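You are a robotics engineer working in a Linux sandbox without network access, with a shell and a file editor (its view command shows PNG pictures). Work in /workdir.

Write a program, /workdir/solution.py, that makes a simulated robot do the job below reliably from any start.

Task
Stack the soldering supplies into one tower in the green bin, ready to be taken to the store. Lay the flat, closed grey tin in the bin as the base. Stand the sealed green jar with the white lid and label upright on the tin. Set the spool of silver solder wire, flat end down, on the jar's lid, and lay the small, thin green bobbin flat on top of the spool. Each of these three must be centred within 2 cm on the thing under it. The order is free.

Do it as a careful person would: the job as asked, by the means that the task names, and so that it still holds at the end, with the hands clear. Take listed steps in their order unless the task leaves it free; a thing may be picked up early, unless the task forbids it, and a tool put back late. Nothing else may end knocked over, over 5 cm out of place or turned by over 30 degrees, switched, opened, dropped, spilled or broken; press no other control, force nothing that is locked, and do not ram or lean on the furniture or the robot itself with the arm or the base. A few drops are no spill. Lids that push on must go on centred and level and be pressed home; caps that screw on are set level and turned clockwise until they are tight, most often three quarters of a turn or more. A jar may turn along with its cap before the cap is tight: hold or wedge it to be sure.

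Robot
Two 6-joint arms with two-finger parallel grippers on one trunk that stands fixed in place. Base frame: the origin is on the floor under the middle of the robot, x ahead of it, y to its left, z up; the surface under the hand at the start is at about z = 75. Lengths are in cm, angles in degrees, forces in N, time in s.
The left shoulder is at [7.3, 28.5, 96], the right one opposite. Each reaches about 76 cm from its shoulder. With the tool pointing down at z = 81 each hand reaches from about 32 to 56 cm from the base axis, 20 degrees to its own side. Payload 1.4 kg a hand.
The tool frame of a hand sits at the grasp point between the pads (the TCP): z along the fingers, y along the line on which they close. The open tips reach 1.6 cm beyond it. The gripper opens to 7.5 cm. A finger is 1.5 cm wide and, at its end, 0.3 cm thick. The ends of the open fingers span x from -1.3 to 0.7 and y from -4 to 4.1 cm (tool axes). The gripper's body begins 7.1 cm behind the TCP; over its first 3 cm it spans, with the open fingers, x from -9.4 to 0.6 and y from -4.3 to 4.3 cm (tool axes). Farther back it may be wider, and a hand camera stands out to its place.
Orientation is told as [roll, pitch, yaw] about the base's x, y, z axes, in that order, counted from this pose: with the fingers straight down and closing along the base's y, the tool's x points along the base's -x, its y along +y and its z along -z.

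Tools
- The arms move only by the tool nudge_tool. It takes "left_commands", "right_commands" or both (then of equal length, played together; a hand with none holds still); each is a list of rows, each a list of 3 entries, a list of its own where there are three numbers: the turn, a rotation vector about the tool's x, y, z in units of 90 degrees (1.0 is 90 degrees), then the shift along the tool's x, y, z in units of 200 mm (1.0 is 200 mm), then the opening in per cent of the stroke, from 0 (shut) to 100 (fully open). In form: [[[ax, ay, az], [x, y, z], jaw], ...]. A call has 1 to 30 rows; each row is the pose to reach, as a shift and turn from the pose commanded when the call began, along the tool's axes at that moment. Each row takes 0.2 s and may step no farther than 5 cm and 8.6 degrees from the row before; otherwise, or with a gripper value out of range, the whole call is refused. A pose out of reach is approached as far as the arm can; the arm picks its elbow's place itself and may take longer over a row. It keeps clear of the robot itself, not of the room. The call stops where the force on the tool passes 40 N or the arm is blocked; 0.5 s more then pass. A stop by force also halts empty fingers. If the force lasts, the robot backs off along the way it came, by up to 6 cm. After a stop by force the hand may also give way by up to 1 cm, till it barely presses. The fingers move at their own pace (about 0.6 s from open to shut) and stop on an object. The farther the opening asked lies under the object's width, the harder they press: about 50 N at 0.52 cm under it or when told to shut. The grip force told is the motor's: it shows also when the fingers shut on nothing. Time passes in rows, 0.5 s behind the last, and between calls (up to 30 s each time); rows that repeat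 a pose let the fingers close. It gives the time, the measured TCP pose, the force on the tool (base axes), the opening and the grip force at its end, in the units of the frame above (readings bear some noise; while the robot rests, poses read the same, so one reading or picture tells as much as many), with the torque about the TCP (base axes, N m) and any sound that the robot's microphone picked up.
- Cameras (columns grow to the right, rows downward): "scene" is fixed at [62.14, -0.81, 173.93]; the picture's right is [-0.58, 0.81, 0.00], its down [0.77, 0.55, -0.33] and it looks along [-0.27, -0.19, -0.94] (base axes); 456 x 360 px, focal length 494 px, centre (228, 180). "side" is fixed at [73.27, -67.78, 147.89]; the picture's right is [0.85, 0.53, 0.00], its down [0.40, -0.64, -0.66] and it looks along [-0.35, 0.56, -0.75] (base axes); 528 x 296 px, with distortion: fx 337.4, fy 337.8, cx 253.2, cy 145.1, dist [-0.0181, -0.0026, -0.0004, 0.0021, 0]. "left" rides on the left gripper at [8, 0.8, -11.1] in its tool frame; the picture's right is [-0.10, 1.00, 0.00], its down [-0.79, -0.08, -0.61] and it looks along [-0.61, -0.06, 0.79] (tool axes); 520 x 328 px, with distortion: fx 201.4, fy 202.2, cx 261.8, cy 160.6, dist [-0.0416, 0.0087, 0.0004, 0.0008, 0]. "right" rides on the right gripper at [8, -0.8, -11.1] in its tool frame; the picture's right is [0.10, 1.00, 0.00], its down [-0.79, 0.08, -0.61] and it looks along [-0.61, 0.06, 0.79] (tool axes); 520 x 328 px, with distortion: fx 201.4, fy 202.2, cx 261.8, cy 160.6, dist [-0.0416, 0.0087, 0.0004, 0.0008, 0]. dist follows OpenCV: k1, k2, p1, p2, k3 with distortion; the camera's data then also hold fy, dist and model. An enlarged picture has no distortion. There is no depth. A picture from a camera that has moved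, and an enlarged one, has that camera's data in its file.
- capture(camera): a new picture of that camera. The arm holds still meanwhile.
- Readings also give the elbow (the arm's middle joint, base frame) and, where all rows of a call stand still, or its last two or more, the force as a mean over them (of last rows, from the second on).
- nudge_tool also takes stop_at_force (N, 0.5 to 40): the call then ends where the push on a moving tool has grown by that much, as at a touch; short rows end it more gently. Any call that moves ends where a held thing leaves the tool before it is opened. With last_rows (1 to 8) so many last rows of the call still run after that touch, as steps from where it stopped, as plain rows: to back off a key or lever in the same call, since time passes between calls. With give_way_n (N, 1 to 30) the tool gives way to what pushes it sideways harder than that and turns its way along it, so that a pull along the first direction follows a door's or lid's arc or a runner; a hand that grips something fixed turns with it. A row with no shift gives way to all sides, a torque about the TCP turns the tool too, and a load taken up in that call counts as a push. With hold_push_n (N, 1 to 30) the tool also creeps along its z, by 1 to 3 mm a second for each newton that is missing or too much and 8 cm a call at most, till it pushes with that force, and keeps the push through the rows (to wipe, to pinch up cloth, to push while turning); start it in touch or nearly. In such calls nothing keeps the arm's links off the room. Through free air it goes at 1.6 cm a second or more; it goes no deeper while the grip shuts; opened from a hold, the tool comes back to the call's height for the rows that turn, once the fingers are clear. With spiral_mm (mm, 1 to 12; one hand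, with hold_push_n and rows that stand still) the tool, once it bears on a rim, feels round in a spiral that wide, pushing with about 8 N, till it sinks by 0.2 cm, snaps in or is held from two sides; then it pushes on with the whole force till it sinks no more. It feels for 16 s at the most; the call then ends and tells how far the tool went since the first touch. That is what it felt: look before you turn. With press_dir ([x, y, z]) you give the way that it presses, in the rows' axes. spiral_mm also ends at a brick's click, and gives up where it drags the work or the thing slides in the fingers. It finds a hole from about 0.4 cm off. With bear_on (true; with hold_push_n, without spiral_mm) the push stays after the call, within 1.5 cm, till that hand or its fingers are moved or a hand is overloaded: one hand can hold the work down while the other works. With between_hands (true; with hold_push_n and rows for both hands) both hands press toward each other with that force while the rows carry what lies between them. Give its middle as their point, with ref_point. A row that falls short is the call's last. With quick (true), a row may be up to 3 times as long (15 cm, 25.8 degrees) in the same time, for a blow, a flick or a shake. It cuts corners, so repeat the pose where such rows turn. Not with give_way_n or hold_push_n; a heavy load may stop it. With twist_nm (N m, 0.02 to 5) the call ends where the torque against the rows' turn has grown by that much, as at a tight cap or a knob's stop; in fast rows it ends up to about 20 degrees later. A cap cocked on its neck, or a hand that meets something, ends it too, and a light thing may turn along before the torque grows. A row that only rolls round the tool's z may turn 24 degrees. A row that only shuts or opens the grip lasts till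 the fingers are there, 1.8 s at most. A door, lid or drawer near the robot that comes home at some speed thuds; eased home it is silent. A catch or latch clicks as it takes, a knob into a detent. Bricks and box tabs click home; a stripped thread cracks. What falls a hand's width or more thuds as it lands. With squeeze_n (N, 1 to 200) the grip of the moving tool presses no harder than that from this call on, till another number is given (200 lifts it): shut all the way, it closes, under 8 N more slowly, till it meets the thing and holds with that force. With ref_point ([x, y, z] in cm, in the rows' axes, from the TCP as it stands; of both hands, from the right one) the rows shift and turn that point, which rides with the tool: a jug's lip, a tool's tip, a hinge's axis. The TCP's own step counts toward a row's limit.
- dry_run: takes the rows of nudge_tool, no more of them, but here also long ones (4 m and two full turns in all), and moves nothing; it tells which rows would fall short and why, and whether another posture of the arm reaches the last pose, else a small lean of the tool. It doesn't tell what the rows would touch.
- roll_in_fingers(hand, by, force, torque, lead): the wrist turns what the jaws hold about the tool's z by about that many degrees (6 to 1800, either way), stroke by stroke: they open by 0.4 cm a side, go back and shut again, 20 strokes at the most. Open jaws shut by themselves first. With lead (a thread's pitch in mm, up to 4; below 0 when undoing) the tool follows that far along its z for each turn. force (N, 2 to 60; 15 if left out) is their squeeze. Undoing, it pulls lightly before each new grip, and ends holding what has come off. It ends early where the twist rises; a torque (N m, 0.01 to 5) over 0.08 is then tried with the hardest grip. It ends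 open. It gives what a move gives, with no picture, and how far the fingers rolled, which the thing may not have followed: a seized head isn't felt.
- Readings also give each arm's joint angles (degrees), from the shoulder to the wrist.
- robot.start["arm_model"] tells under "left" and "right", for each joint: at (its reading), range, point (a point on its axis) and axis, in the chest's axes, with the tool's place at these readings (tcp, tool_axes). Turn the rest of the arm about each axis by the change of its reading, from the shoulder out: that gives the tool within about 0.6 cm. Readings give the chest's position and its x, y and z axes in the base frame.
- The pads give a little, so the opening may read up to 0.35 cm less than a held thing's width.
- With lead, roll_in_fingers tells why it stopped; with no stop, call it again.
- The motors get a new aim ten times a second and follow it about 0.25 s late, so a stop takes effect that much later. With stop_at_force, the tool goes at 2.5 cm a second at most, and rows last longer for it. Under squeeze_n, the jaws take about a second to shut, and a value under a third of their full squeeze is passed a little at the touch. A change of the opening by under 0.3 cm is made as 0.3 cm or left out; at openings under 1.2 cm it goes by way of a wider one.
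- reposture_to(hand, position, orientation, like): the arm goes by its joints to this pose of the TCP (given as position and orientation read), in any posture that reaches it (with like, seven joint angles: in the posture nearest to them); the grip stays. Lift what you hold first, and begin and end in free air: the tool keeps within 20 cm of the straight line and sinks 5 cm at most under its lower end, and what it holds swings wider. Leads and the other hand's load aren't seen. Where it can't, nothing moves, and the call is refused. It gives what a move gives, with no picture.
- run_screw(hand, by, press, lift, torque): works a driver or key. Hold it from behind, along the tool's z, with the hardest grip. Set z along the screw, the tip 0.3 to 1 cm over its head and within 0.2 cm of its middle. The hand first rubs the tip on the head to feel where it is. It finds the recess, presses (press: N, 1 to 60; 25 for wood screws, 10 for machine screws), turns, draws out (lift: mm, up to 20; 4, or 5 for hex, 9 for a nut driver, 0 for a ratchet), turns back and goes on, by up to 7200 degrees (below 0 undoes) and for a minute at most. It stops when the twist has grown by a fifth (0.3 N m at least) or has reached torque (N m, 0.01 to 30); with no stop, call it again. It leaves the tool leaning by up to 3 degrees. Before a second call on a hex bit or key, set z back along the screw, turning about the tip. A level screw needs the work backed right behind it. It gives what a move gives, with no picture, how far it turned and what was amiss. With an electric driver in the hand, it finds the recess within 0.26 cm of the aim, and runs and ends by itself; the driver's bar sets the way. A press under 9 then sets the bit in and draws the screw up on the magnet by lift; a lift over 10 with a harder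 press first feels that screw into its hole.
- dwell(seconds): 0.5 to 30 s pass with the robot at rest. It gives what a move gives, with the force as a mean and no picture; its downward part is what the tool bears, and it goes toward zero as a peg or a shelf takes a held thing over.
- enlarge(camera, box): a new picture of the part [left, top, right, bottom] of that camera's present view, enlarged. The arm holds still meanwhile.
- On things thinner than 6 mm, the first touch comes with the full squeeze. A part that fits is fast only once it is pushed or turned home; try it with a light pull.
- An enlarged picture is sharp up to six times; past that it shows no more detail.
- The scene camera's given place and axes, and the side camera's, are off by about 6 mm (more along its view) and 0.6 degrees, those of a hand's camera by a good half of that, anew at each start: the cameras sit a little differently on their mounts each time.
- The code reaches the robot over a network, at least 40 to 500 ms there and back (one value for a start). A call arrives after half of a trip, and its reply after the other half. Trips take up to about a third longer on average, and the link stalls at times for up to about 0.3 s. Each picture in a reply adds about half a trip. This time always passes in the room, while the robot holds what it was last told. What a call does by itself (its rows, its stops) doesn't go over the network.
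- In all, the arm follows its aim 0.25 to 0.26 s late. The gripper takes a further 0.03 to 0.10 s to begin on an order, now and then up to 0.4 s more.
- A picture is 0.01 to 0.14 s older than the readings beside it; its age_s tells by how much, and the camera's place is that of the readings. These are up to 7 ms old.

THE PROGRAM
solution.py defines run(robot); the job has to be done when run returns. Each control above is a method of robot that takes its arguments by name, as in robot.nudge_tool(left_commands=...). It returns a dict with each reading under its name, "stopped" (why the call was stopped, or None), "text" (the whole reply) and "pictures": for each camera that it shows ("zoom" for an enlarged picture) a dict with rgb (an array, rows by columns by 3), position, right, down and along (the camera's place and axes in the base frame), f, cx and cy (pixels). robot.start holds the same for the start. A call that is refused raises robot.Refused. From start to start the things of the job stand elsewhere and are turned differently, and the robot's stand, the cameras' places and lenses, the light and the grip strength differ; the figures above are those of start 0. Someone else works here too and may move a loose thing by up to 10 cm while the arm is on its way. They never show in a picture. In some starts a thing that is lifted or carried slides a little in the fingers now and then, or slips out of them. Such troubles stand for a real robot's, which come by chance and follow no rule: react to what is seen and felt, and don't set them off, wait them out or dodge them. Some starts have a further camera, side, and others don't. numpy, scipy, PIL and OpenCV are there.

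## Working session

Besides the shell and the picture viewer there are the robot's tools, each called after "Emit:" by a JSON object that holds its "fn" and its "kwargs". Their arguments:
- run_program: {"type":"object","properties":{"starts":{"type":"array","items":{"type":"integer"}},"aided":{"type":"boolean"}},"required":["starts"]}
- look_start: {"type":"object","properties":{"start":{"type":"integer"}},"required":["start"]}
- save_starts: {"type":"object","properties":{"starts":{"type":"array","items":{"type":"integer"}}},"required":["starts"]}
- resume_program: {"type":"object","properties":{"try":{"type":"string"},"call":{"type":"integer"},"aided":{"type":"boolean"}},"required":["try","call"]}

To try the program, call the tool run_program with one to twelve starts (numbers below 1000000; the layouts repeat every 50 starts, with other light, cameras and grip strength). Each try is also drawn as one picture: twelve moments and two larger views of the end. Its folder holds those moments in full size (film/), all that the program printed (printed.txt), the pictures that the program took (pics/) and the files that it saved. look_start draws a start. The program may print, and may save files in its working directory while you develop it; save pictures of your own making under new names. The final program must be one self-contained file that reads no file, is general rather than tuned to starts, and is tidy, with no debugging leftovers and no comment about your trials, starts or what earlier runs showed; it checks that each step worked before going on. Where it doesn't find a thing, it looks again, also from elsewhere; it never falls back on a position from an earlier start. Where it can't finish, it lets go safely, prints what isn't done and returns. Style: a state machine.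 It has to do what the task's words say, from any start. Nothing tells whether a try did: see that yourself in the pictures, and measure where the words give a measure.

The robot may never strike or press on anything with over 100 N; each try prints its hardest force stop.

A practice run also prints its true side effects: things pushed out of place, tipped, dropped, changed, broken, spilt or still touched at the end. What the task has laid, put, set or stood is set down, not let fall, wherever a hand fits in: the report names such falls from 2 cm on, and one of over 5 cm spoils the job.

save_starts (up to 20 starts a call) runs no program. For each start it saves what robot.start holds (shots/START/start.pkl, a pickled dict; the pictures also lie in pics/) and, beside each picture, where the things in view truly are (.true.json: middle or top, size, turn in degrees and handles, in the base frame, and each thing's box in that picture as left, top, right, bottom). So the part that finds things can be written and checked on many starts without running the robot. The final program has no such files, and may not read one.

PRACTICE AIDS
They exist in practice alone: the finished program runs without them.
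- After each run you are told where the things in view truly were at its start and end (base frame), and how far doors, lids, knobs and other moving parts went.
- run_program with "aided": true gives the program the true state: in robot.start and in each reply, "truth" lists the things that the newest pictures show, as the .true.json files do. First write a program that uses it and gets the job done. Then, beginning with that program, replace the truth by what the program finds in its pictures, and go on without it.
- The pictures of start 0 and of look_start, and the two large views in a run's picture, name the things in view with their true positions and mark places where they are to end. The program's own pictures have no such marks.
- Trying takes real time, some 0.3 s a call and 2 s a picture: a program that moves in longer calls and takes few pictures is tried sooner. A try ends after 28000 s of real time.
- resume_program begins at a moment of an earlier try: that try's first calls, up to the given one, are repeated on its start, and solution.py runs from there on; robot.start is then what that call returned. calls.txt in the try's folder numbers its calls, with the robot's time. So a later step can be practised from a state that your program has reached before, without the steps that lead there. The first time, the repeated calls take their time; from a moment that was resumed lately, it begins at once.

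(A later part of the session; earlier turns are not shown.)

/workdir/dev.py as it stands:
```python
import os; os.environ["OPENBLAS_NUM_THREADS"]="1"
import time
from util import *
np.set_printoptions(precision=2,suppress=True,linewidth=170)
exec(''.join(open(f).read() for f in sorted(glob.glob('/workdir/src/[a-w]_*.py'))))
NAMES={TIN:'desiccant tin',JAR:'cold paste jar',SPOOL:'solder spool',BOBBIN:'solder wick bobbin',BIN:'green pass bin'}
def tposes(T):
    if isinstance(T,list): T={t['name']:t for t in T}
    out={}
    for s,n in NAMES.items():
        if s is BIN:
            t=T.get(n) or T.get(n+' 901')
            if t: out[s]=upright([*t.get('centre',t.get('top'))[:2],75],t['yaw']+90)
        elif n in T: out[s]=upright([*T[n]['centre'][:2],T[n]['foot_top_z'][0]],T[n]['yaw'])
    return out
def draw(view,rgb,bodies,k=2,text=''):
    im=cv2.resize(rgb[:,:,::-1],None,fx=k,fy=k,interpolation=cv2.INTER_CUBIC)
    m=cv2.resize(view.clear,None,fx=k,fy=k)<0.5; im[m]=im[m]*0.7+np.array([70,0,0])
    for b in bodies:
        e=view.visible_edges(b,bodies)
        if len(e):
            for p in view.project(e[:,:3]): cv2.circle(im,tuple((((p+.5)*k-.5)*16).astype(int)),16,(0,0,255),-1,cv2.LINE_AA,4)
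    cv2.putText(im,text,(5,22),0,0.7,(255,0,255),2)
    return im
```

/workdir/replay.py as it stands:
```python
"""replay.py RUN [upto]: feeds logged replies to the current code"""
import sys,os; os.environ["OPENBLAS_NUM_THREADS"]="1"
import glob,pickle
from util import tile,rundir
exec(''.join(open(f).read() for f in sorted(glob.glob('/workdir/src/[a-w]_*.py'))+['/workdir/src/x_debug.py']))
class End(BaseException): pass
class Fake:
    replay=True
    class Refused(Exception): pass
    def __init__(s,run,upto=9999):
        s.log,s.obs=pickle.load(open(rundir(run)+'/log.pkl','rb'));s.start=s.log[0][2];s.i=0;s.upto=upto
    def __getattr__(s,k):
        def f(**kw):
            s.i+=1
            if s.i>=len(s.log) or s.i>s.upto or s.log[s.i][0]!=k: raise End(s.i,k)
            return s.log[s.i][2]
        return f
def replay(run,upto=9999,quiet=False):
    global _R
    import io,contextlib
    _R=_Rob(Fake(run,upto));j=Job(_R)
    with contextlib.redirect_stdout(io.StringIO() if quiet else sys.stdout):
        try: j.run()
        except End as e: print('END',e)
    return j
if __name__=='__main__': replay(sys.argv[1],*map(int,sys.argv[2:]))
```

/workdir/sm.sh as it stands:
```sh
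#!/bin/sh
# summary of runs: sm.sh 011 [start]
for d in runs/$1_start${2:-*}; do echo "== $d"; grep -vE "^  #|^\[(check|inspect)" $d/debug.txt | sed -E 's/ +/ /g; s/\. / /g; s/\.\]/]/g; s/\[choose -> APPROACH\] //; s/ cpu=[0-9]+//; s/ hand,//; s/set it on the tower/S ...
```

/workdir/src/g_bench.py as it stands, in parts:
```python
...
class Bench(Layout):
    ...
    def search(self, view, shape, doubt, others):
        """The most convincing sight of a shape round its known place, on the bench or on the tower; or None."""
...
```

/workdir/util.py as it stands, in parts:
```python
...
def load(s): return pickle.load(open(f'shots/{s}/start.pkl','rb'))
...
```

Emit:
{"fn": "run_program", "kwargs": {"starts": [37,405,419,421,422,431,435,401], "aided": true}}

```text
start 37: the program ran to its end; ended at 438 s after 211 calls; force stops 0; side effects: none; picture: runs/034_start37/film.png
truly, at the start (base frame, cm): desiccant tin middle [66.9, -7.7, 75.7], turned 76.0 degrees; green pass bin 901 top [78.1, 10.0, 75.4], turned -86.0 degrees; cold paste jar middle [60.1, 8.0, 78.0], turned -30.0 degrees; solder spool middle [54.7, 25.5, 77.0], turned 105.0 degrees; solder wick bobbin middle [51.4, -4.3, 75.4], turned 25.0 degrees; lid middle [60.1, 8.0, 80.6], turned -30.0 degrees; pin headers box middle [55.0, -65.0, 78.0], turned -60.0 degrees
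truly, at the end (base frame, cm): desiccant tin middle [73.9, 10.0, 76.1], turned 3.0 degrees; green pass bin 901 top [75.7, 10.0, 75.4], turned -87.0 degrees; cold paste jar middle [73.8, 10.2, 79.8], turned -28.0 degrees; solder spool middle [73.6, 10.1, 85.1], turned 152.0 degrees; solder wick bobbin middle [73.4, 10.4, 87.6], turned 42.0 degrees; pin headers box middle [55.0, -65.0, 78.0], turned -60.0 degrees
RESULT DRAG bank 52.0 from [66.3 -9.6] planned [-3.8 -1.3] got [-5.2 -1.7]
RESULT DRAG bank -52.0 from [ 61.1 -11.2] planned [-2.1 -3.4] got [-4.  -5.8]
The tower stands in the bin.

start 405: the program ran to its end; ended at 601 s after 303 calls; force stops 0; side effects: none; picture: runs/034_start405/film.png
truly, at the start (base frame, cm): desiccant tin middle [78.4, -21.2, 75.7], turned -44.0 degrees; green pass bin 901 top [72.1, 5.0, 75.4], turned -86.0 degrees; cold paste jar middle [54.1, 3.0, 78.0], turned -30.0 degrees; solder spool middle [43.7, 14.2, 77.0], turned -101.0 degrees; solder wick bobbin middle [45.7, -4.3, 75.4], turned 160.0 degrees; lid middle [54.1, 3.0, 80.6], turned -30.0 degrees; pin headers box middle [50.0, -70.0, 78.0], turned -60.0 degrees
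truly, at the end (base frame, cm): desiccant tin middle [68.1, 4.5, 76.1], turned 0.0 degrees; green pass bin 901 top [69.8, 4.5, 75.4], turned -89.0 degrees; cold paste jar middle [68.0, 4.8, 79.8], turned 26.0 degrees; solder spool middle [67.7, 4.8, 85.1], turned -87.0 degrees; solder wick bobbin middle [67.8, 5.0, 87.6], turned 179.0 degrees; pin headers box middle [50.0, -70.0, 78.0], turned -60.0 degrees; small transformer middle [66.9, 43.5, 77.7], turned -79.0 degrees
RESULT DRAG bank -60.0 from [ 78.2 -22.1] planned [-3.6 -1.8] got [-1.5 -0.3]
RESULT DRAG bank 64.0 from [ 76.7 -22.4] planned [-4.  -0.5] got [-1.8 -0.5]
RESULT DRAG bank -60.0 from [ 74.9 -22.9] planned [-4.  -0.5] got [-0.3 -0.2]
RESULT DRAG bank -60.0 from [ 74.6 -23.1] planned [-4.  -0.5] got [-1.  -0.6]
RESULT DRAG bank -52.0 from [ 73.6 -23.7] planned [-4.  -0.4] got [-0.7 -0.2]
RESULT DRAG bank -52.0 from [ 72.7 -23.1] planned [-4.  -0.5] got [-1.8 -0.4]
RESULT DRAG bank -52.0 from [ 70.9 -23.6] planned [-4.  -0.5] got [-1.7 -0.4]
RESULT DRAG bank -52.0 from [ 69.1 -23.9] planned [-4.  -0.5] got [-2.3 -0.3]
RESULT DRAG bank -52.0 from [ 66.8 -24.2] planned [-4.  -0.5] got [-1.9 -0.3]
The tower stands in the bin.

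start 419: the program ran to its end; ended at 758 s after 446 calls; force stops 0; side effects: greenbin was pushed out of place; picture: runs/034_start419/film.png
truly, at the start (base frame, cm): desiccant tin middle [65.5, -24.1, 75.7], turned 56.0 degrees; green pass bin 901 top [64.3, 5.0, 75.4], turned -86.0 degrees; cold paste jar middle [46.3, 3.0, 78.0], turned -30.0 degrees; solder spool middle [39.7, 12.3, 77.0], turned -79.0 degrees; solder wick bobbin middle [48.8, -13.0, 75.4], turned -42.0 degrees; lid middle [46.3, 3.0, 80.6], turned -30.0 degrees; pin headers box middle [40.0, -70.0, 78.0], turned -60.0 degrees
truly, at the end (base frame, cm): desiccant tin middle [56.2, 4.6, 76.1], turned 4.0 degrees; cold paste jar middle [55.8, 4.7, 79.8], turned 84.0 degrees; solder spool middle [55.4, 4.1, 85.1], turned -71.0 degrees; solder wick bobbin middle [55.4, 4.7, 87.6], turned -23.0 degrees; pin headers box middle [40.0, -70.0, 78.0], turned -60.0 degrees; small transformer middle [59.1, 43.5, 77.7], turned -79.0 degrees; black antistatic tray middle [59.3, 40.0, 76.2], turned -83.0 degrees; small transformer middle [59.6, 36.6, 77.7], turned -88.0 degrees
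CHECK: the jar is not where it was expected
RESULT DRAG bank -52.0 from [ 65.5 -24.8] planned [-3.6 -1.7] got [-3.1 -1.6]
RESULT DRAG bank -52.0 from [ 62.5 -26.4] planned [-2.9 -2.8] got [-5.3 -5.9]
RESULT DRAG bank -52.0 from [ 57.2 -32.2] planned [-3.2 -2.5] got [-2.6 -2. ]
RESULT DRAG bank -52.0 from [ 54.6 -34.3] planned [-3.3 -2.3] got [-5.8 -5. ]
APPROACH: the jar is not where it was expected
GRASP: the left arm stopped in row 10 (left hand): the held thing left the tool; the commanded pose is now the measured one
APPROACH: the jar is not where it was expected
GRASP: the jar is not under the hand
SET_DOWN: the left arm stopped in row 5 (left hand): the arm was blocked (forearm on something outside); the commanded pose is now the measured one
RECOVER: the left arm stopped in row 8 (left hand): the arm was blocked (forearm on something outside); the commanded pose is now the measured one
CARRY: the left arm stopped in row 17 (left hand): the arm was blocked; the commanded pose is now the measured one
CARRY: the left arm stopped in row 4 (left hand): the arm was blocked; the commanded pose is now the measured one
CARRY: the right arm stopped in row 3 (right hand): the held thing left the tool; the commanded pose is now the measured one
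CARRY: the right arm stopped in row 4 (right hand): the held thing left the tool; the commanded pose is now the measured one
SLIDE: the right arm stopped in row 9 (right hand): the arm was blocked (forearm on something outside); the commanded pose is now the measured one
SURVEY: the right arm stopped in row 5 (right hand): the arm was blocked; the commanded pose is now the measured one
RECOVER: the right arm stopped in row 7 (right hand): the arm was blocked; the commanded pose is now the measured one
SLIDE: the left arm stopped in row 1 (left hand): the arm was blocked; the commanded pose is now the measured one
SURVEY: the left arm stopped in row 5 (left hand): the arm was blocked; the commanded pose is now the measured one
The tower stands in the bin.

start 421: the program ran to its end; ended at 296 s after 155 calls; force stops 0; side effects: none; picture: runs/034_start421/film.png
truly, at the start (base frame, cm): desiccant tin middle [71.0, -27.6, 75.7], turned -158.0 degrees; green pass bin 901 top [60.0, -7.5, 75.4], turned -86.0 degrees; cold paste jar middle [42.0, -9.5, 78.0], turned -30.0 degrees; solder spool middle [36.9, 12.3, 77.0], turned -12.0 degrees; solder wick bobbin middle [38.6, -34.0, 75.4], turned 158.0 degrees; lid middle [42.0, -9.5, 80.6], turned -30.0 degrees; small transformer middle [55.3, 24.1, 77.7], turned -88.0 degrees; black antistatic tray middle [55.0, 27.5, 76.2], turned -83.0 degrees; small transformer middle [54.8, 31.0, 77.7], turned -79.0 degrees; green pass bin middle [60.0, -7.5, 78.0], turned -86.0 degrees
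truly, at the end (base frame, cm): desiccant tin middle [58.6, -7.4, 76.1], turned -116.0 degrees; green pass bin 901 top [60.0, -7.5, 75.4], turned -86.0 degrees; cold paste jar middle [58.5, -7.6, 79.8], turned -36.0 degrees; solder spool middle [58.4, -7.7, 85.1], turned -42.0 degrees; solder wick bobbin middle [58.3, -7.6, 87.6], turned -171.0 degrees; pin headers box middle [55.0, -65.0, 78.0], turned -60.0 degrees; black antistatic tray middle [55.0, 27.5, 76.2], turned -83.0 degrees; small transformer middle [55.3, 24.1, 77.7], turned -88.0 degrees
RESULT DRAG bank 52.0 from [ 71.5 -27.6] planned [-4.  -0.2] got [-1.8 -0.2]
RESULT DRAG bank 52.0 from [ 69.7 -27.8] planned [-4.  -0.2] got [-1.9 -0.1]
RESULT DRAG bank 52.0 from [ 67.8 -27.9] planned [-4.  -0.2] got [-1.8 -0. ]
RESULT DRAG bank 52.0 from [ 66.  -27.9] planned [-4.  -0.2] got [-2.2 -0.1]
The tower stands in the bin.

start 422: the program ran to its end; ended at 246 s after 142 calls; force stops 0; side effects: none; picture: runs/034_start422/film.png
truly, at the start (base frame, cm): desiccant tin middle [64.0, 1.3, 75.7], turned 51.0 degrees; green pass bin 901 top [55.0, 18.7, 75.4], turned -86.0 degrees; cold paste jar middle [37.0, 16.7, 78.0], turned -30.0 degrees; solder spool middle [30.8, 33.4, 77.0], turned -146.0 degrees; solder wick bobbin middle [44.8, -8.1, 75.4], turned -102.0 degrees; lid middle [37.0, 16.7, 80.6], turned -30.0 degrees; green pass bin middle [55.0, 18.7, 78.0], turned -86.0 degrees; small transformer middle [50.3, 50.3, 77.7], turned -88.0 degrees; black antistatic tray middle [50.0, 53.7, 76.2], turned -83.0 degrees; small transformer middle [49.8, 57.2, 77.7], turned -79.0 degrees; pin headers box middle [50.0, -75.0, 78.0], turned -60.0 degrees
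truly, at the end (base frame, cm): desiccant tin middle [54.7, 18.7, 76.1], turned 4.0 degrees; green pass bin 901 top [55.0, 18.7, 75.4], turned -86.0 degrees; cold paste jar middle [54.4, 18.8, 79.8], turned -19.0 degrees; solder spool middle [54.1, 18.7, 85.1], turned 149.0 degrees; solder wick bobbin middle [54.0, 18.8, 87.6], turned -71.0 degrees; small transformer middle [50.3, 50.3, 77.7], turned -88.0 degrees; small transformer middle [49.8, 57.2, 77.7], turned -79.0 degrees; black antistatic tray middle [50.0, 53.7, 76.2], turned -83.0 degrees; pin headers box middle [50.0, -75.0, 78.0], turned -60.0 degrees; lid middle [54.4, 18.8, 82.4], turned -19.0 degrees
RESULT DRAG bank 52.0 from [63.1  0.1] planned [-3.5 -1.9] got [-6.3 -3. ]
The tower stands in the bin.

start 431: the program ran to its end; ended at 370 s after 183 calls; force stops 0; side effects: none; picture: runs/034_start431/film.png
truly, at the start (base frame, cm): desiccant tin middle [74.6, -14.3, 75.7], turned -83.0 degrees; green pass bin 901 top [66.2, 5.0, 75.4], turned -86.0 degrees; cold paste jar middle [48.2, 3.0, 78.0], turned -30.0 degrees; solder spool middle [39.1, 19.5, 77.0], turned -124.0 degrees; solder wick bobbin middle [41.7, -18.1, 75.4], turned 96.0 degrees; lid middle [48.2, 3.0, 80.6], turned -30.0 degrees; pin headers box middle [50.0, -70.0, 78.0], turned -60.0 degrees; green pass bin middle [66.2, 5.0, 78.0], turned -86.0 degrees
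truly, at the end (base frame, cm): desiccant tin middle [61.9, 3.3, 76.1], turned -177.0 degrees; green pass bin 901 top [63.8, 3.7, 75.4], turned -86.0 degrees; cold paste jar middle [61.8, 2.9, 79.8], turned -38.0 degrees; solder spool middle [62.0, 2.7, 85.1], turned -170.0 degrees; solder wick bobbin middle [61.8, 2.4, 87.6], turned 78.0 degrees; pin headers box middle [50.0, -70.0, 78.0], turned -60.0 degrees; small transformer middle [61.0, 43.5, 77.7], turned -79.0 degrees; black antistatic tray middle [61.2, 40.0, 76.2], turned -83.0 degrees; small transformer middle [61.5, 36.6, 77.7], turned -88.0 degrees
RESULT DRAG bank 64.0 from [ 75.6 -15.3] planned [-3.9 -0.8] got [-5.8 -0.3]
RESULT DRAG bank 52.0 from [ 69.8 -15.6] planned [-3.9 -0.9] got [-5.3 -0.4]
RESULT DRAG bank 52.0 from [ 64.5 -16.1] planned [-3.9 -0.9] got [-6.7 -0.9]
The tower stands in the bin.

start 435: the program ran to its end; ended at 314 s after 180 calls; force stops 0; side effects: none; picture: runs/034_start435/film.png
truly, at the start (base frame, cm): desiccant tin middle [71.4, -20.8, 75.7], turned -137.0 degrees; green pass bin 901 top [76.6, 0.0, 75.4], turned -86.0 degrees; cold paste jar middle [58.6, -2.0, 78.0], turned -30.0 degrees; solder spool middle [60.4, 14.2, 77.0], turned -178.0 degrees; solder wick bobbin middle [56.0, -18.8, 75.4], turned 100.0 degrees; lid middle [58.6, -2.0, 80.6], turned -30.0 degrees; pin headers box middle [55.0, -75.0, 78.0], turned -60.0 degrees
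truly, at the end (base frame, cm): desiccant tin middle [74.4, 0.1, 76.1], turned -165.0 degrees; green pass bin 901 top [74.3, -0.2, 75.4], turned -85.0 degrees; cold paste jar middle [74.3, 0.0, 79.8], turned -47.0 degrees; solder spool middle [74.1, 0.0, 85.1], turned 170.0 degrees; solder wick bobbin middle [73.8, -0.1, 87.6], turned 120.0 degrees; pin headers box middle [55.0, -75.0, 78.0], turned -60.0 degrees
RESULT DRAG bank 52.0 from [ 71.9 -21. ] planned [-3.5 -1.9] got [-7. -3.]
The tower stands in the bin.

start 401: the program ran to its end; ended at 366 s after 180 calls; force stops 0; side effects: none; picture: runs/034_start401/film.png
truly, at the start (base frame, cm): desiccant tin middle [69.7, -13.3, 75.7], turned 42.0 degrees; green pass bin 901 top [61.2, 5.0, 75.4], turned -86.0 degrees; cold paste jar middle [43.2, 3.0, 78.0], turned -30.0 degrees; solder spool middle [35.0, 20.0, 77.0], turned 7.0 degrees; solder wick bobbin middle [35.6, -14.9, 75.4], turned 22.0 degrees; lid middle [43.2, 3.0, 80.6], turned -30.0 degrees; green pass bin middle [61.2, 5.0, 78.0], turned -86.0 degrees; small transformer middle [56.5, 36.6, 77.7], turned -88.0 degrees; black antistatic tray middle [56.2, 40.0, 76.2], turned -83.0 degrees; small transformer middle [56.0, 43.5, 77.7], turned -79.0 degrees
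truly, at the end (base frame, cm): desiccant tin middle [59.3, 5.0, 76.1], turned 4.0 degrees; green pass bin 901 top [61.2, 5.0, 75.4], turned -86.0 degrees; cold paste jar middle [59.1, 5.1, 79.8], turned 3.0 degrees; solder spool middle [59.0, 5.0, 85.1], turned 16.0 degrees; solder wick bobbin middle [59.1, 5.1, 87.6], turned 69.0 degrees; small transformer middle [56.0, 43.5, 77.7], turned -79.0 degrees; pin headers box middle [50.0, -70.0, 78.0], turned -60.0 degrees; black antistatic tray middle [56.2, 40.0, 76.2], turned -83.0 degrees; small transformer middle [56.5, 36.6, 77.7], turned -88.0 degrees
RESULT DRAG bank 52.0 from [ 69.7 -13.4] planned [-3.9 -1. ] got [-2.1 -0.6]
RESULT DRAG bank 52.0 from [ 67.6 -14. ] planned [-3.9 -1. ] got [-1.7 -0.5]
RESULT DRAG bank 52.0 from [ 65.9 -14.5] planned [-3.9 -1. ] got [-1.6 -0.3]
RESULT DRAG bank 52.0 from [ 64.3 -14.8] planned [-3.9 -1. ] got [-1.2 -0.6]
The tower stands in the bin.
```

```bash
cd /workdir && W=230 ./sm.sh 034 419; grep -h "front" runs/*_start*[16]9/debug.txt | cut -c1-60 | sort | uniq -c | head -30
```

```text
== runs/034_start419
[survey -> CHOOSE] t=21 front 16.2 bin[64.3 4.4 75 ] tin[ 65.5 -24.8 75 ] jar[46.1 2.2 75 ] bob[ 48.6 -13.5 75 ] spo[39.7 11.6 75 ] tra[57.6 37.7 75 ] mounts [[8.03, 0.58, -11.06], [7.82, -0.4, -11.24]]
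right spool: RELAY t=21 cost 1.2 take [40 11 78 52 20 0] leave [32 -0 78 50 20 0]
right jar: RELAY t=58 cost 1.6 take [46 2 78 40 25 0] leave [ 36 -12 78 32 25 0]
CHECK: the jar is not where it was expected
[survey -> CHOOSE] t=105 front 16.2 bin[62.1 4.3 75 ] tin[ 65.5 -24.8 75 ] bob[ 48.6 -13.6 75 ] tra[58.1 37.5 75 ] spo[32.1 -0 75 ] jar[ 36.1 -12.3 75 ] mounts [[8.03, 0.58, -11.06], [7.82, -0.4, -11.24]]
left bin: SLIDE t=105 cost 7.8 take [55 11 80 4 52 0] leave [40 11 80 4 52 0]
[approach -> CHOOSE] t=116
left bin: SLIDE t=116 cost 7.7 take [56 11 80 4 52 0] leave [41 11 80 4 52 0]
right tin: draw it nearer by its lid
t=147 cost 26.4 take [ 66 -20 78 75 0 -52] leave [ 59 -24 78 75 0 -52]
RESULT DRAG bank -52.0 from [ 65.5 -24.8] planned [-3.6 -1.7] got [-3.1 -1.6]
right tin: draw it nearer by its lid
t=187 cost 18.7 take [ 62 -21 78 74 0 -52] leave [ 56 -27 78 74 0 -52]
RESULT DRAG bank -52.0 from [ 62.5 -26.4] planned [-2.9 -2.8] got [-5.3 -5.9]
right tin: draw it nearer by its lid
t=222 cost 11.5 take [ 57 -27 78 68 0 -52] leave [ 51 -32 78 68 0 -52]
RESULT DRAG bank -52.0 from [ 57.2 -32.2] planned [-3.2 -2.5] got [-2.6 -2 ]
right tin: draw it nearer by its lid
t=259 cost 8.8 take [ 54 -29 78 65 0 -52] leave [ 48 -34 78 65 0 -52]
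RESULT DRAG bank -52.0 from [ 54.6 -34.3] planned [-3.3 -2.3] got [-5.8 -5 ]
right tin: STACK t=289 cost 4.7 take [ 49 -40 77 69 30 0] leave [47 5 77 5 30 0]
right jar: STACK t=324 cost 0.4 take [ 36 -12 78 31 30 0] leave [48 5 80 40 30 0]
APPROACH: the jar is not where it was expected
[survey -> CHOOSE] t=339 front 34.0 bin[49.7 4.8 75 ] bob[ 48.5 -13.5 75 ] tra[58.1 37.5 75 ] spo[31.9 0 75 ] tin[48.5 4.7 75.4] jar[ 36 -12.2 75 ] mounts [[8.03, 0.58, -11.06], [7.82, -0.4, -11.24]]
left jar: STACK t=339 cost 0.8 take [ 36 -12 78 -55 20 0] leave [ 48 5 80 -31 20 0]
 TEXT / left joints allow a turn about the tool's z of: [110.0, -120.0] / chest position: [0.01, 0.01, 95.99] / chest axes: [[1.0, 0.0, 0.0], [0.0, 1.0, 0.0], [0.0, 0.0, 1.0]] / stopped in row 10 (left hand): the held thing left t
GRASP: the left arm stopped in row 10 (left hand): the held thing left the tool; the commanded pose is now the measured one
[survey -> CHOOSE] t=369 front 33.8 bin[49.7 4.8 75 ] bob[ 48.6 -13.5 75 ] tra[58.2 37.7 75 ] spo[31.9 0 75 ] tin[48.5 4.8 75.4] jar[ 35.9 -12.6 75 ] mounts [[8.03, 0.58, -11.06], [7.82, -0.4, -11.24]]
right jar: STACK t=369 cost 0.9 take [ 36 -13 78 30 25 0] leave [48 5 80 39 25 0]
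APPROACH: the jar is not where it was expected
[survey -> CHOOSE] t=386 front 33.8 bin[49.8 4.9 75 ] bob[ 48.6 -13.5 75 ] tra[58.2 37.8 75 ] spo[31.9 0.1 75 ] tin[48.6 4.8 75.4] jar[ 35.9 -12.6 75 ] mounts [[8.03, 0.58, -11.06], [7.82, -0.4, -11.24]]
right jar: STACK t=386 cost 0.9 take [ 36 -13 78 30 25 0] leave [48 5 80 39 25 0]
GRASP: the jar is not under the hand
[survey -> CHOOSE] t=404 front 33.8 bin[49.8 4.9 75 ] bob[ 48.6 -13.6 75 ] tra[58.2 37.9 75 ] spo[31.9 0.1 75 ] tin[48.7 4.7 75.4] jar[ 35.7 -12.5 75 ] mounts [[8.03, 0.58, -11.06], [7.82, -0.4, -11.24]]
left jar: STACK t=404 cost 1.5 take [ 36 -12 78 -100 20 0] leave [ 48 5 80 -31 20 0]
 TEXT ft joints allow a turn about the tool's z of: [110.0, -120.0] / the left forearm leant on something, up to 47 N / chest position: [0.0, -0.01, 96.01] / chest axes: [[1.0, -0.0001, 0.0], [0.0001, 1.0, 0.0], [0.0, 0.0, 1.0]] /
SET_DOWN: the left arm stopped in row 5 (left hand): the arm was blocked (forearm on something outside); the commanded pose is now the measured one
 TEXT ft joints allow a turn about the tool's z of: [110.0, -120.0] / the left forearm leant on something, up to 12 N / chest position: [0.01, -0.01, 96.01] / chest axes: [[1.0, 0.0, -0.0001], [0.0, 1.0, 0.0], [0.0001, 0.0, 1.0]] 
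RECOVER: the left arm stopped in row 8 (left hand): the arm was blocked (forearm on something outside); the commanded pose is now the measured one
left jar: STACK t=460 cost 1.0 take [ 39 24 78 -11 20 0] leave [ 48 5 80 -92 20 0]
 TEXT ft joints allow a turn about the tool's z of: [50.0, -180.0] / the left forearm leant on something, up to 68 N / chest position: [0.01, -0.01, 96.01] / chest axes: [[1.0, 0.0, -0.0001], [0.0, 1.0, 0.0], [0.0001, 0.0, 1.0]] /
CARRY: the left arm stopped in row 17 (left hand): the arm was blocked; the commanded pose is now the measured one
 TEXT ft joints allow a turn about the tool's z of: [50.0, -190.0] / the left forearm leant on something, up to 12 N / chest position: [-0.01, -0.01, 96.01] / chest axes: [[1.0, 0.0, 0.0001], [0.0, 1.0, -0.0001], [-0.0001, 0.0001,
CARRY: the left arm stopped in row 4 (left hand): the arm was blocked; the commanded pose is now the measured one
left jar: STACK t=505 cost 1.0 take [ 39 24 78 -11 20 0] leave [48 5 80 28 20 0]
left spool: STACK t=538 cost 1.2 take [ 32 0 78 -50 20 0] leave [48 5 86 29 20 0]
[approach -> CHOOSE] t=542
right spool: STACK t=542 cost 1.4 take [34 7 78 23 30 0] leave [48 4 86 40 30 0]
 TEXT ight joints allow a turn about the tool's z of: [80.0, -150.0] / chest position: [0.0, -0.01, 96.01] / chest axes: [[1.0, 0.0, 0.0], [0.0, 1.0, 0.0], [0.0, 0.0, 1.0]] / hardest press of base, trunk or arm so far: 47 N / stop
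CARRY: the right arm stopped in row 3 (right hand): the held thing left the tool; the commanded pose is now the measured one
[survey -> CHOOSE] t=577 front 33.8 bin[49.7 4.8 75 ] bob[ 48.1 -13.4 75 ] tra[58.1 37.3 75 ] tin[48.5 4.7 75.4] jar[48 4.6 76.8] spo[32.6 7.9 75 ] mounts [[8.03, 0.58, -11.06], [7.82, -0.4, -11.24]]
right spool: STACK t=577 cost 1.6 take [32 8 78 55 25 0] leave [48 4 86 40 25 0]
 TEXT right joints allow a turn about the tool's z of: [110.0, -120.0] / chest position: [0.0, -0.01, 96.01] / chest axes: [[1.0, 0.0, 0.0], [0.0, 1.0, 0.0], [0.0, 0.0, 1.0]] / hardest press of base, trunk or arm so far: 47 N / st
CARRY: the right arm stopped in row 4 (right hand): the held thing left the tool; the commanded pose is now the measured one
[survey -> CHOOSE] t=608 front 33.8 bin[49.8 4.7 75 ] bob[ 48.1 -13.4 75 ] tra[58.2 37.5 75 ] tin[48.4 4.6 75.4] jar[48.1 4.7 76.8] spo[33.1 7.8 75 ] mounts [[8.03, 0.58, -11.06], [7.82, -0.4, -11.24]]
right spool: STACK t=608 cost 2.1 take [33 8 78 40 25 0] leave [48 4 86 40 25 0]
right bobbin: STACK t=644 cost 0.1 take [ 48 -14 77 22 25 0] leave [47 4 89 40 25 0]
right bin: SLIDE t=673 cost 2.2 take [42 -3 81 3 32 0] leave [58 -3 81 3 32 0]
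 TEXT / right joints allow a turn about the tool's z of: [90.0, -140.0] / the right forearm leant on something, up to 57 N / chest position: [-0.03, -0.03, 96.01] / chest axes: [[1.0, 0.0001, 0.0003], [-0.0001, 1.0, 0.0002], [-0.0
SLIDE: the right arm stopped in row 9 (right hand): the arm was blocked (forearm on something outside); the commanded pose is now the measured one
 TEXT ght joints allow a turn about the tool's z of: [90.0, -140.0] / the right forearm leant on something, up to 20 N / chest position: [0.0, -0.01, 96.01] / chest axes: [[1.0, 0.0, 0.0], [0.0, 1.0, 0.0], [0.0, 0.0, 1.0]] / harde
SURVEY: the right arm stopped in row 5 (right hand): the arm was blocked; the commanded pose is now the measured one
 TEXT ight joints allow a turn about the tool's z of: [90.0, -150.0] / the right forearm leant on something, up to 19 N / chest position: [0.0, -0.01, 96.01] / chest axes: [[1.0, 0.0, 0.0], [0.0, 1.0, 0.0], [0.0, 0.0, 1.0]] / hard
RECOVER: the right arm stopped in row 7 (right hand): the arm was blocked; the commanded pose is now the measured one
[survey -> CHOOSE] t=718 front 33.8 bin[56.9 4.1 75 ] tra[58.8 34.8 75 ] tin[55.7 4.2 75.4] jar[55.1 4 76.8] spo[55 3.8 83.1] bob[54.9 3.6 87.1] mounts [[8.03, 0.58, -11.06], [7.82, -0.4, -11.24]]
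left bin: SLIDE t=718 cost 2.9 take [49 12 81 0 28 0] leave [53 11 81 0 28 0]
 TEXT left joints allow a turn about the tool's z of: [140.0, -100.0] / the left forearm leant on something, up to 35 N / chest position: [0.0, 0.0, 96.0] / chest axes: [[1.0, -0.0001, 0.0001], [0.0001, 1.0, 0.0], [-0.0001, 0.0, 1
SLIDE: the left arm stopped in row 1 (left hand): the arm was blocked; the commanded pose is now the measured one
 TEXT left joints allow a turn about the tool's z of: [140.0, -100.0] / the left forearm leant on something, up to 19 N / chest position: [0.0, 0.0, 96.0] / chest axes: [[1.0, 0.0, 0.0], [0.0, 1.0, 0.0], [0.0, 0.0, 1.0]] / hardest
SURVEY: the left arm stopped in row 5 (left hand): the arm was blocked; the commanded pose is now the measured one
[survey -> CHOOSE] t=756 front 33.8 bin[57.1 3.7 75 ] tra[57 36.8 75 ] tin[56 3.9 75.4] jar[55.4 3.7 76.8] spo[55.1 3.4 83.1] bob[55.2 3.2 87.1] mounts [[8.03, 0.58, -11.06], [7.82, -0.4, -11.24]]
The tower stands in the bin.
      1 [survey -> CHOOSE] t=105 cpu=17 front 16.2 bin[62.1  4.3 75.
      1 [survey -> CHOOSE] t=21 cpu=3 front 16.2 bin[64.3  4.4 75. ]
      1 [survey -> CHOOSE] t=339 cpu=92 front 34.0 bin[49.7  4.8 75.
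      1 [survey -> CHOOSE] t=369 cpu=94 front 33.8 bin[49.7  4.8 75.
      1 [survey -> CHOOSE] t=38 cpu=3 front 14.2 bin[64.1  5.9 75. ]
      1 [survey -> CHOOSE] t=386 cpu=96 front 33.8 bin[49.8  4.9 75.
      1 [survey -> CHOOSE] t=404 cpu=99 front 33.8 bin[49.8  4.9 75.
      1 [survey -> CHOOSE] t=577 cpu=111 front 33.8 bin[49.7  4.8 75
      1 [survey -> CHOOSE] t=608 cpu=113 front 33.8 bin[49.8  4.7 75
      1 [survey -> CHOOSE] t=718 cpu=119 front 33.8 bin[56.9  4.1 75
      1 [survey -> CHOOSE] t=756 cpu=121 front 33.8 bin[57.1  3.7 75
```

View /workdir/runs/034_start419/film.png

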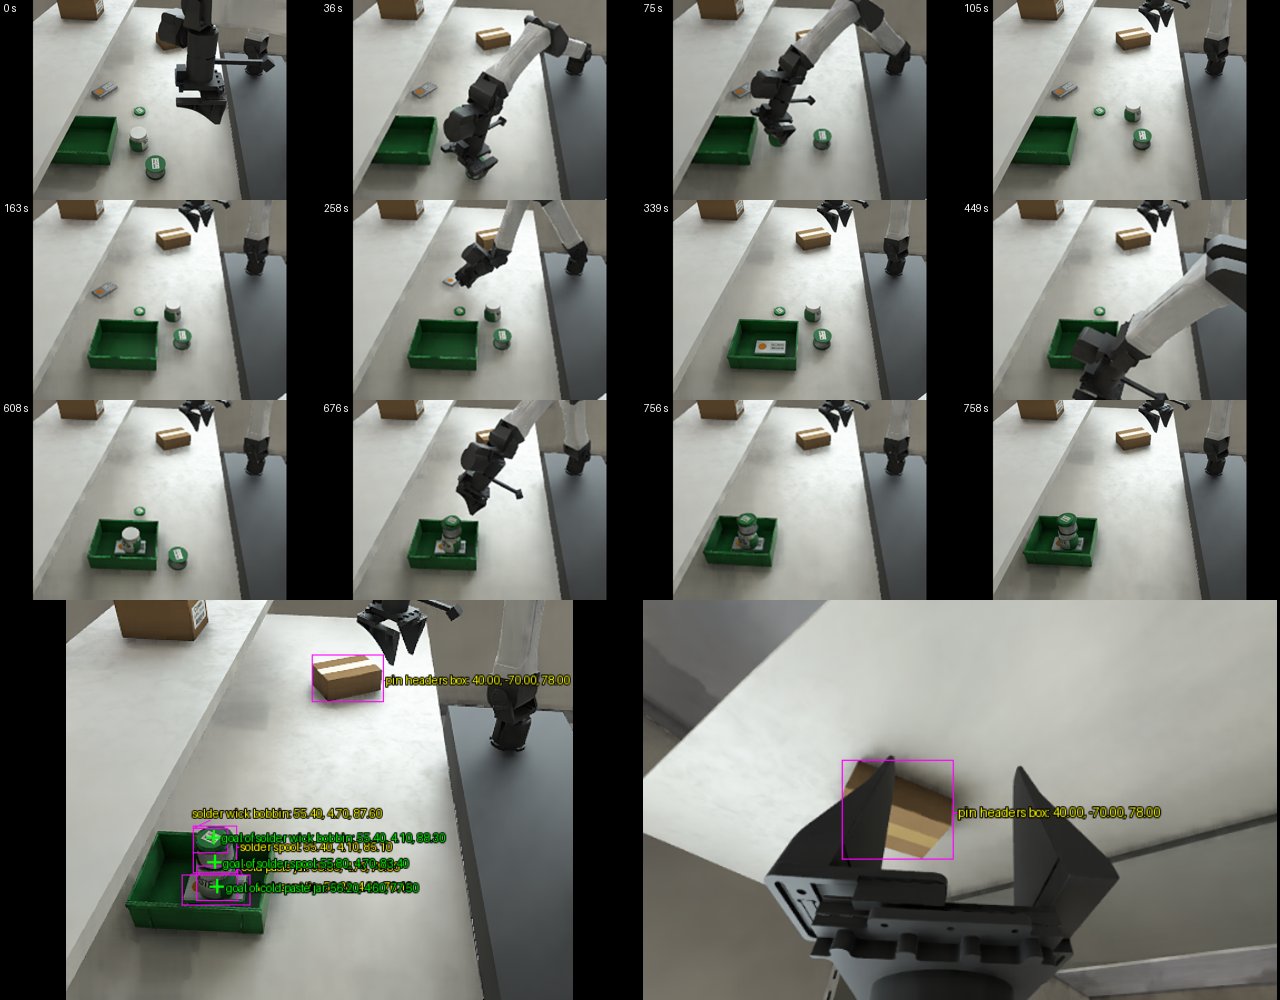

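```bash
cd /workdir && cat > t_edge.py <<'E'
from dev import *
import re
E=pickle.load(open('edge.pkl','rb'))
out=[]
for f in sorted(glob.glob('runs/0*/log.pkl')):
    try: log=pickle.load(open(f,'rb'))[0]
    except Exception: continue
    if not isinstance(log,list) or log[0][0]!='start' or 'scene' not in log[0][2].get('pictures',{}): continue
    s=int(re.search(r'start(\d+)',f).group(1));last=log[0][2];groups=[]
    for k,kw,o in log[1:]:
        if 'left_position' in o: last=o
        if k=='capture' and kw['camera'] in('scene','side'):
            if kw['camera']=='scene': groups.append(({q:v for q,v in last.items() if q not in('pictures','truth')},[]))
            groups[-1][1].append(o['pictures'][kw['camera']])
    out.append((s,{q:v for q,v in log[0][2].items() if q not in('pictures','truth')},[groups[0],groups[-1]] if s!=419 else groups))
pickle.dump(out,open('/tmp/fixedviews.pkl','wb'));print(len(out))
E
python3 t_edge.py; ls runs/0*/log.pkl | wc -l; ls shots | wc -l; grep -n -B12 -A3 "jar is not" runs/034_start419/debug.txt | grep -E "look|jar" | cut -c1-220; cat rshow.py
```

```text
85
91
50
52-  #47 look [ 0.1 -0.1 -0. ] [ 0.3 -0.3 -0.1] bin? m0.00 s0.1 e+0.1,-0.5 | tin m0.78 s1.0 e-0.2,-0.9 | bob m0.87 s0.2 e-0.2,-0.6 | tra m0.61 s0.5 | spo m0.92 s1.0 e-0.3,-0.4 | HELD m0.82 tilt0 e-0.4,-0.4,+0.2 tt1
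59-  #55 look [-0.1 -0.   0.1] [-0.  -0.3 -0.1] bin m0.97 s1.0 e-0.0,-0.6 | tin m0.87 s1.0 e+0.1,-0.9 | bob m0.95 s1.0 e-0.2,-0.6 | tra m0.58 s0.5 | spo m0.93 s1.0 e-0.3,-0.5 | jar? m0.53 s1.0 e-0.6,-0.4
61-  #57 look [-0.   0.   0.2] [0.4 0.  0.1] bin m0.94 s0.4 e+0.0,-0.6 | tin m0.89 s0.6 e+0.0,-0.8 | bob m0.94 s0.5 e-0.2,-0.6 | spo m0.69 s0.8 e-0.2,-0.5 | jar? m0.32 s1.0 e-0.6,-0.4
62:CHECK: the jar is not where it was expected
180-  #156 look [-0.  -0.1 -0.1] [-0.3  0.2 -0.1] bin m0.96 s0.7 e-0.3,-0.5 | bob m0.95 s0.8 e-0.4,-0.4 | tra m0.91 s0.6 | tin m0.87 s1.0 e-0.2,-0.4
182-right hand, jar: set it on the tower
185-  #158 look [-0.3  0.2  0.3] [-0.1 -0.5 -0.1] bin m0.98 s0.7 e-0.3,-0.5 | bob m0.96 s1.0 e-0.3,-0.5 | tra m0.72 s0.5 | spo m0.93 s1.0 e-0.4,-0.4 | jar? m0.44 s1.0 e-0.4,-0.6 | tin m0.78 s0.3 e-0.1,-0.4
187-  #160 look [-0.   0.   0.2] [ 0.3 -0.3 -0.1] bin m0.97 s0.5 e-0.3,-0.5 | bob m0.92 s0.5 e-0.3,-0.5 | spo m0.74 s0.8 e-0.4,-0.4 | jar? m0.45 s1.0 e-0.4,-0.6 | tin m0.85 s0.8 e-0.1,-0.5
188:APPROACH: the jar is not where it was expected
213-  #183 look [-0.1 -0.  -0.1] [-0.1  0.2 -0.1] bin? m1.00 s0.2 e-0.3,-0.5 | bob m0.97 s1.0 e-0.2,-0.5 | jar m0.82 s1.0 e-0.3,-0.5
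215-  #186 look [ 0.  -0.6 -0.7] [ 0.2  0.2 -0. ] bin m0.90 s1.0 | bob m0.97 s1.0 e-0.2,-0.5 | spo m0.80 s1.0 e-0.3,-0.5 | tin m0.88 s1.0 e-0.2,-0.4 | jar m0.75 s1.0 e-0.4,-0.6
216-  #186 look [ 0.1  0.5 -0.1] [-0.5  0.1  0.1] bin m0.99 s1.0 | bob m0.97 s1.0 e-0.2,-0.5 | tra m1.00 s1.0 | spo m0.64 s1.0 e-0.3,-0.5 | tin m0.85 s1.0 e-0.2,-0.5 | jar m0.70 s0.9 e-0.3,-0.5
217-[survey -> CHOOSE] t=369 cpu=94 front 33.8 bin[49.7  4.8 75. ] bob[ 48.6 -13.5  75. ] tra[58.2 37.7 75. ] spo[31.9  0.  75. ] tin[48.5  4.8 75.4] jar[ 35.9 -12.6  75. ] mounts [[8.03, 0.58, -11.06], [7.82, -0.4, -11.
218-right hand, jar: set it on the tower
221-  #188 look [ 0.1 -0.2 -0. ] [-0.3 -0.1 -0.3] bin m0.99 s0.7 e-0.3,-0.4 | bob m0.95 s0.8 e-0.2,-0.5 | tra m0.71 s0.5 | spo m0.94 s1.0 e-0.4,-0.4 | tin m0.74 s0.5 e-0.0,-0.4 | jar? m0.44 s1.0 e-0.3,-0.5
223-  #190 look [-0.2  0.1  0.2] [ 0.3 -0.2  0.1] bin m0.85 s0.4 e-0.3,-0.4 | bob m0.95 s0.6 e-0.2,-0.5 | spo m0.71 s0.8 e-0.4,-0.4 | tin m0.91 s0.8 e+0.1,-0.4 | jar? m0.50 s1.0 e-0.3,-0.5
224:APPROACH: the jar is not where it was expected
228-  #195 look [ 0. -0. -0.] [-0.2  0.2 -0.1] bin m0.98 s0.6 e-0.2,-0.4 | bob m0.95 s0.6 e-0.2,-0.5 | spo m0.67 s0.9 e-0.4,-0.4 | tin m0.86 s0.9 e+0.0,-0.4
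230-  #198 look [ 0.1 -0.4 -0.7] [ 0.2  0.2 -0.1] bin m0.90 s1.0 | bob m0.97 s1.0 e-0.2,-0.5 | spo m0.82 s1.0 e-0.4,-0.5 | tin m0.88 s1.0 e-0.2,-0.4 | jar m0.76 s1.0 e-0.4,-0.6
231-  #198 look [ 0.1  0.4 -0.1] [-0.4  0.1  0.1] bin m0.98 s1.0 | bob m0.97 s1.0 e-0.2,-0.5 | tra m1.00 s1.0 | spo m0.65 s1.0 e-0.3,-0.5 | tin m0.85 s1.0 e-0.2,-0.4 | jar m0.68 s1.0 e-0.3,-0.5
232-[survey -> CHOOSE] t=386 cpu=96 front 33.8 bin[49.8  4.9 75. ] bob[ 48.6 -13.5  75. ] tra[58.2 37.8 75. ] spo[31.9  0.1 75. ] tin[48.6  4.8 75.4] jar[ 35.9 -12.6  75. ] mounts [[8.03, 0.58, -11.06], [7.82, -0.4, -11.
233-right hand, jar: set it on the tower
236-  #200 look [ 0.1 -0.1 -0.2] [-0.   0.1  0.1] bin m0.99 s0.7 e-0.2,-0.4 | bob m0.92 s0.8 e-0.2,-0.5 | tra m0.67 s0.5 | spo m0.92 s1.0 e-0.4,-0.4 | tin m0.80 s0.5 e+0.1,-0.5 | jar m0.57 s1.0 e-0.5,-0.4
239-  #203 look [-0.  0.  0.] [0.  0.1 0. ] bin m0.87 s0.7 e-0.2,-0.4 | bob m0.91 s0.6 e-0.2,-0.6 | tra m0.60 s0.5 | spo m0.95 s1.0 e-0.4,-0.4 | tin m0.90 s0.3 e+0.1,-0.4 | jar? m0.44 s1.0 e-0.5,-0.4
240:GRASP: the jar is not under the hand
"""rshow.py RUN call...: replays with current code, draws what was fitted"""
import sys,os
exec(open('replay.py').read().replace("if __name__","if 0 and __name__"))
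import cv2
def draw(view,rgb,bodies,k=2,text=''):
    im=cv2.resize(rgb[:,:,::-1],None,fx=k,fy=k,interpolation=cv2.INTER_CUBIC)
    m=cv2.resize(view.clear,None,fx=k,fy=k)<0.5; im[m]=im[m]*0.7+np.array([70,0,0])
    for b in bodies:
        e=view.visible_edges(b,bodies)
        if len(e):
            for p in view.project(e[:,:3]): cv2.circle(im,tuple((((p+.5)*k-.5)*16).astype(int)),16,(0,0,255),-1,cv2.LINE_AA,4)
    return im
ns=list(map(int,sys.argv[2:]));j=replay(sys.argv[1],max(ns),True);log=_R.log
S={s.name:s for s in [*LOOSE,BIN,TRAY]}
ims=[];K=float(os.environ.get('K',1.5 if len(sys.argv)<7 else 1.1))
for n in ns:
    pic=list(log[n][2]['pictures'].values())[0];v=View(pic);B=[]
    for o in _OBS:
        if o[0]==n:
            v.pose=o[1];v.clear=np.unpackbits(o[2])[:v.clear.size].reshape(v.clear.shape).astype(np.float32);B=[Body(S[a],p) for a,p,c in o[3]]
    im=draw(v,pic['rgb'],B,K)
    if 'CROP' in os.environ: x0,y0,x1,y1=(np.array(eval(os.environ['CROP']))*K).astype(int);im=im[y0:y1,x0:x1].copy()
    cv2.putText(im,str(n),(5,22),0,0.7,(255,0,255),2);ims.append(im)
cv2.imwrite('pics/a.png',tile(ims,int(os.environ.get('N',1 if len(ims)==1 else 2 if len(ims)<5 else 3))))
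```

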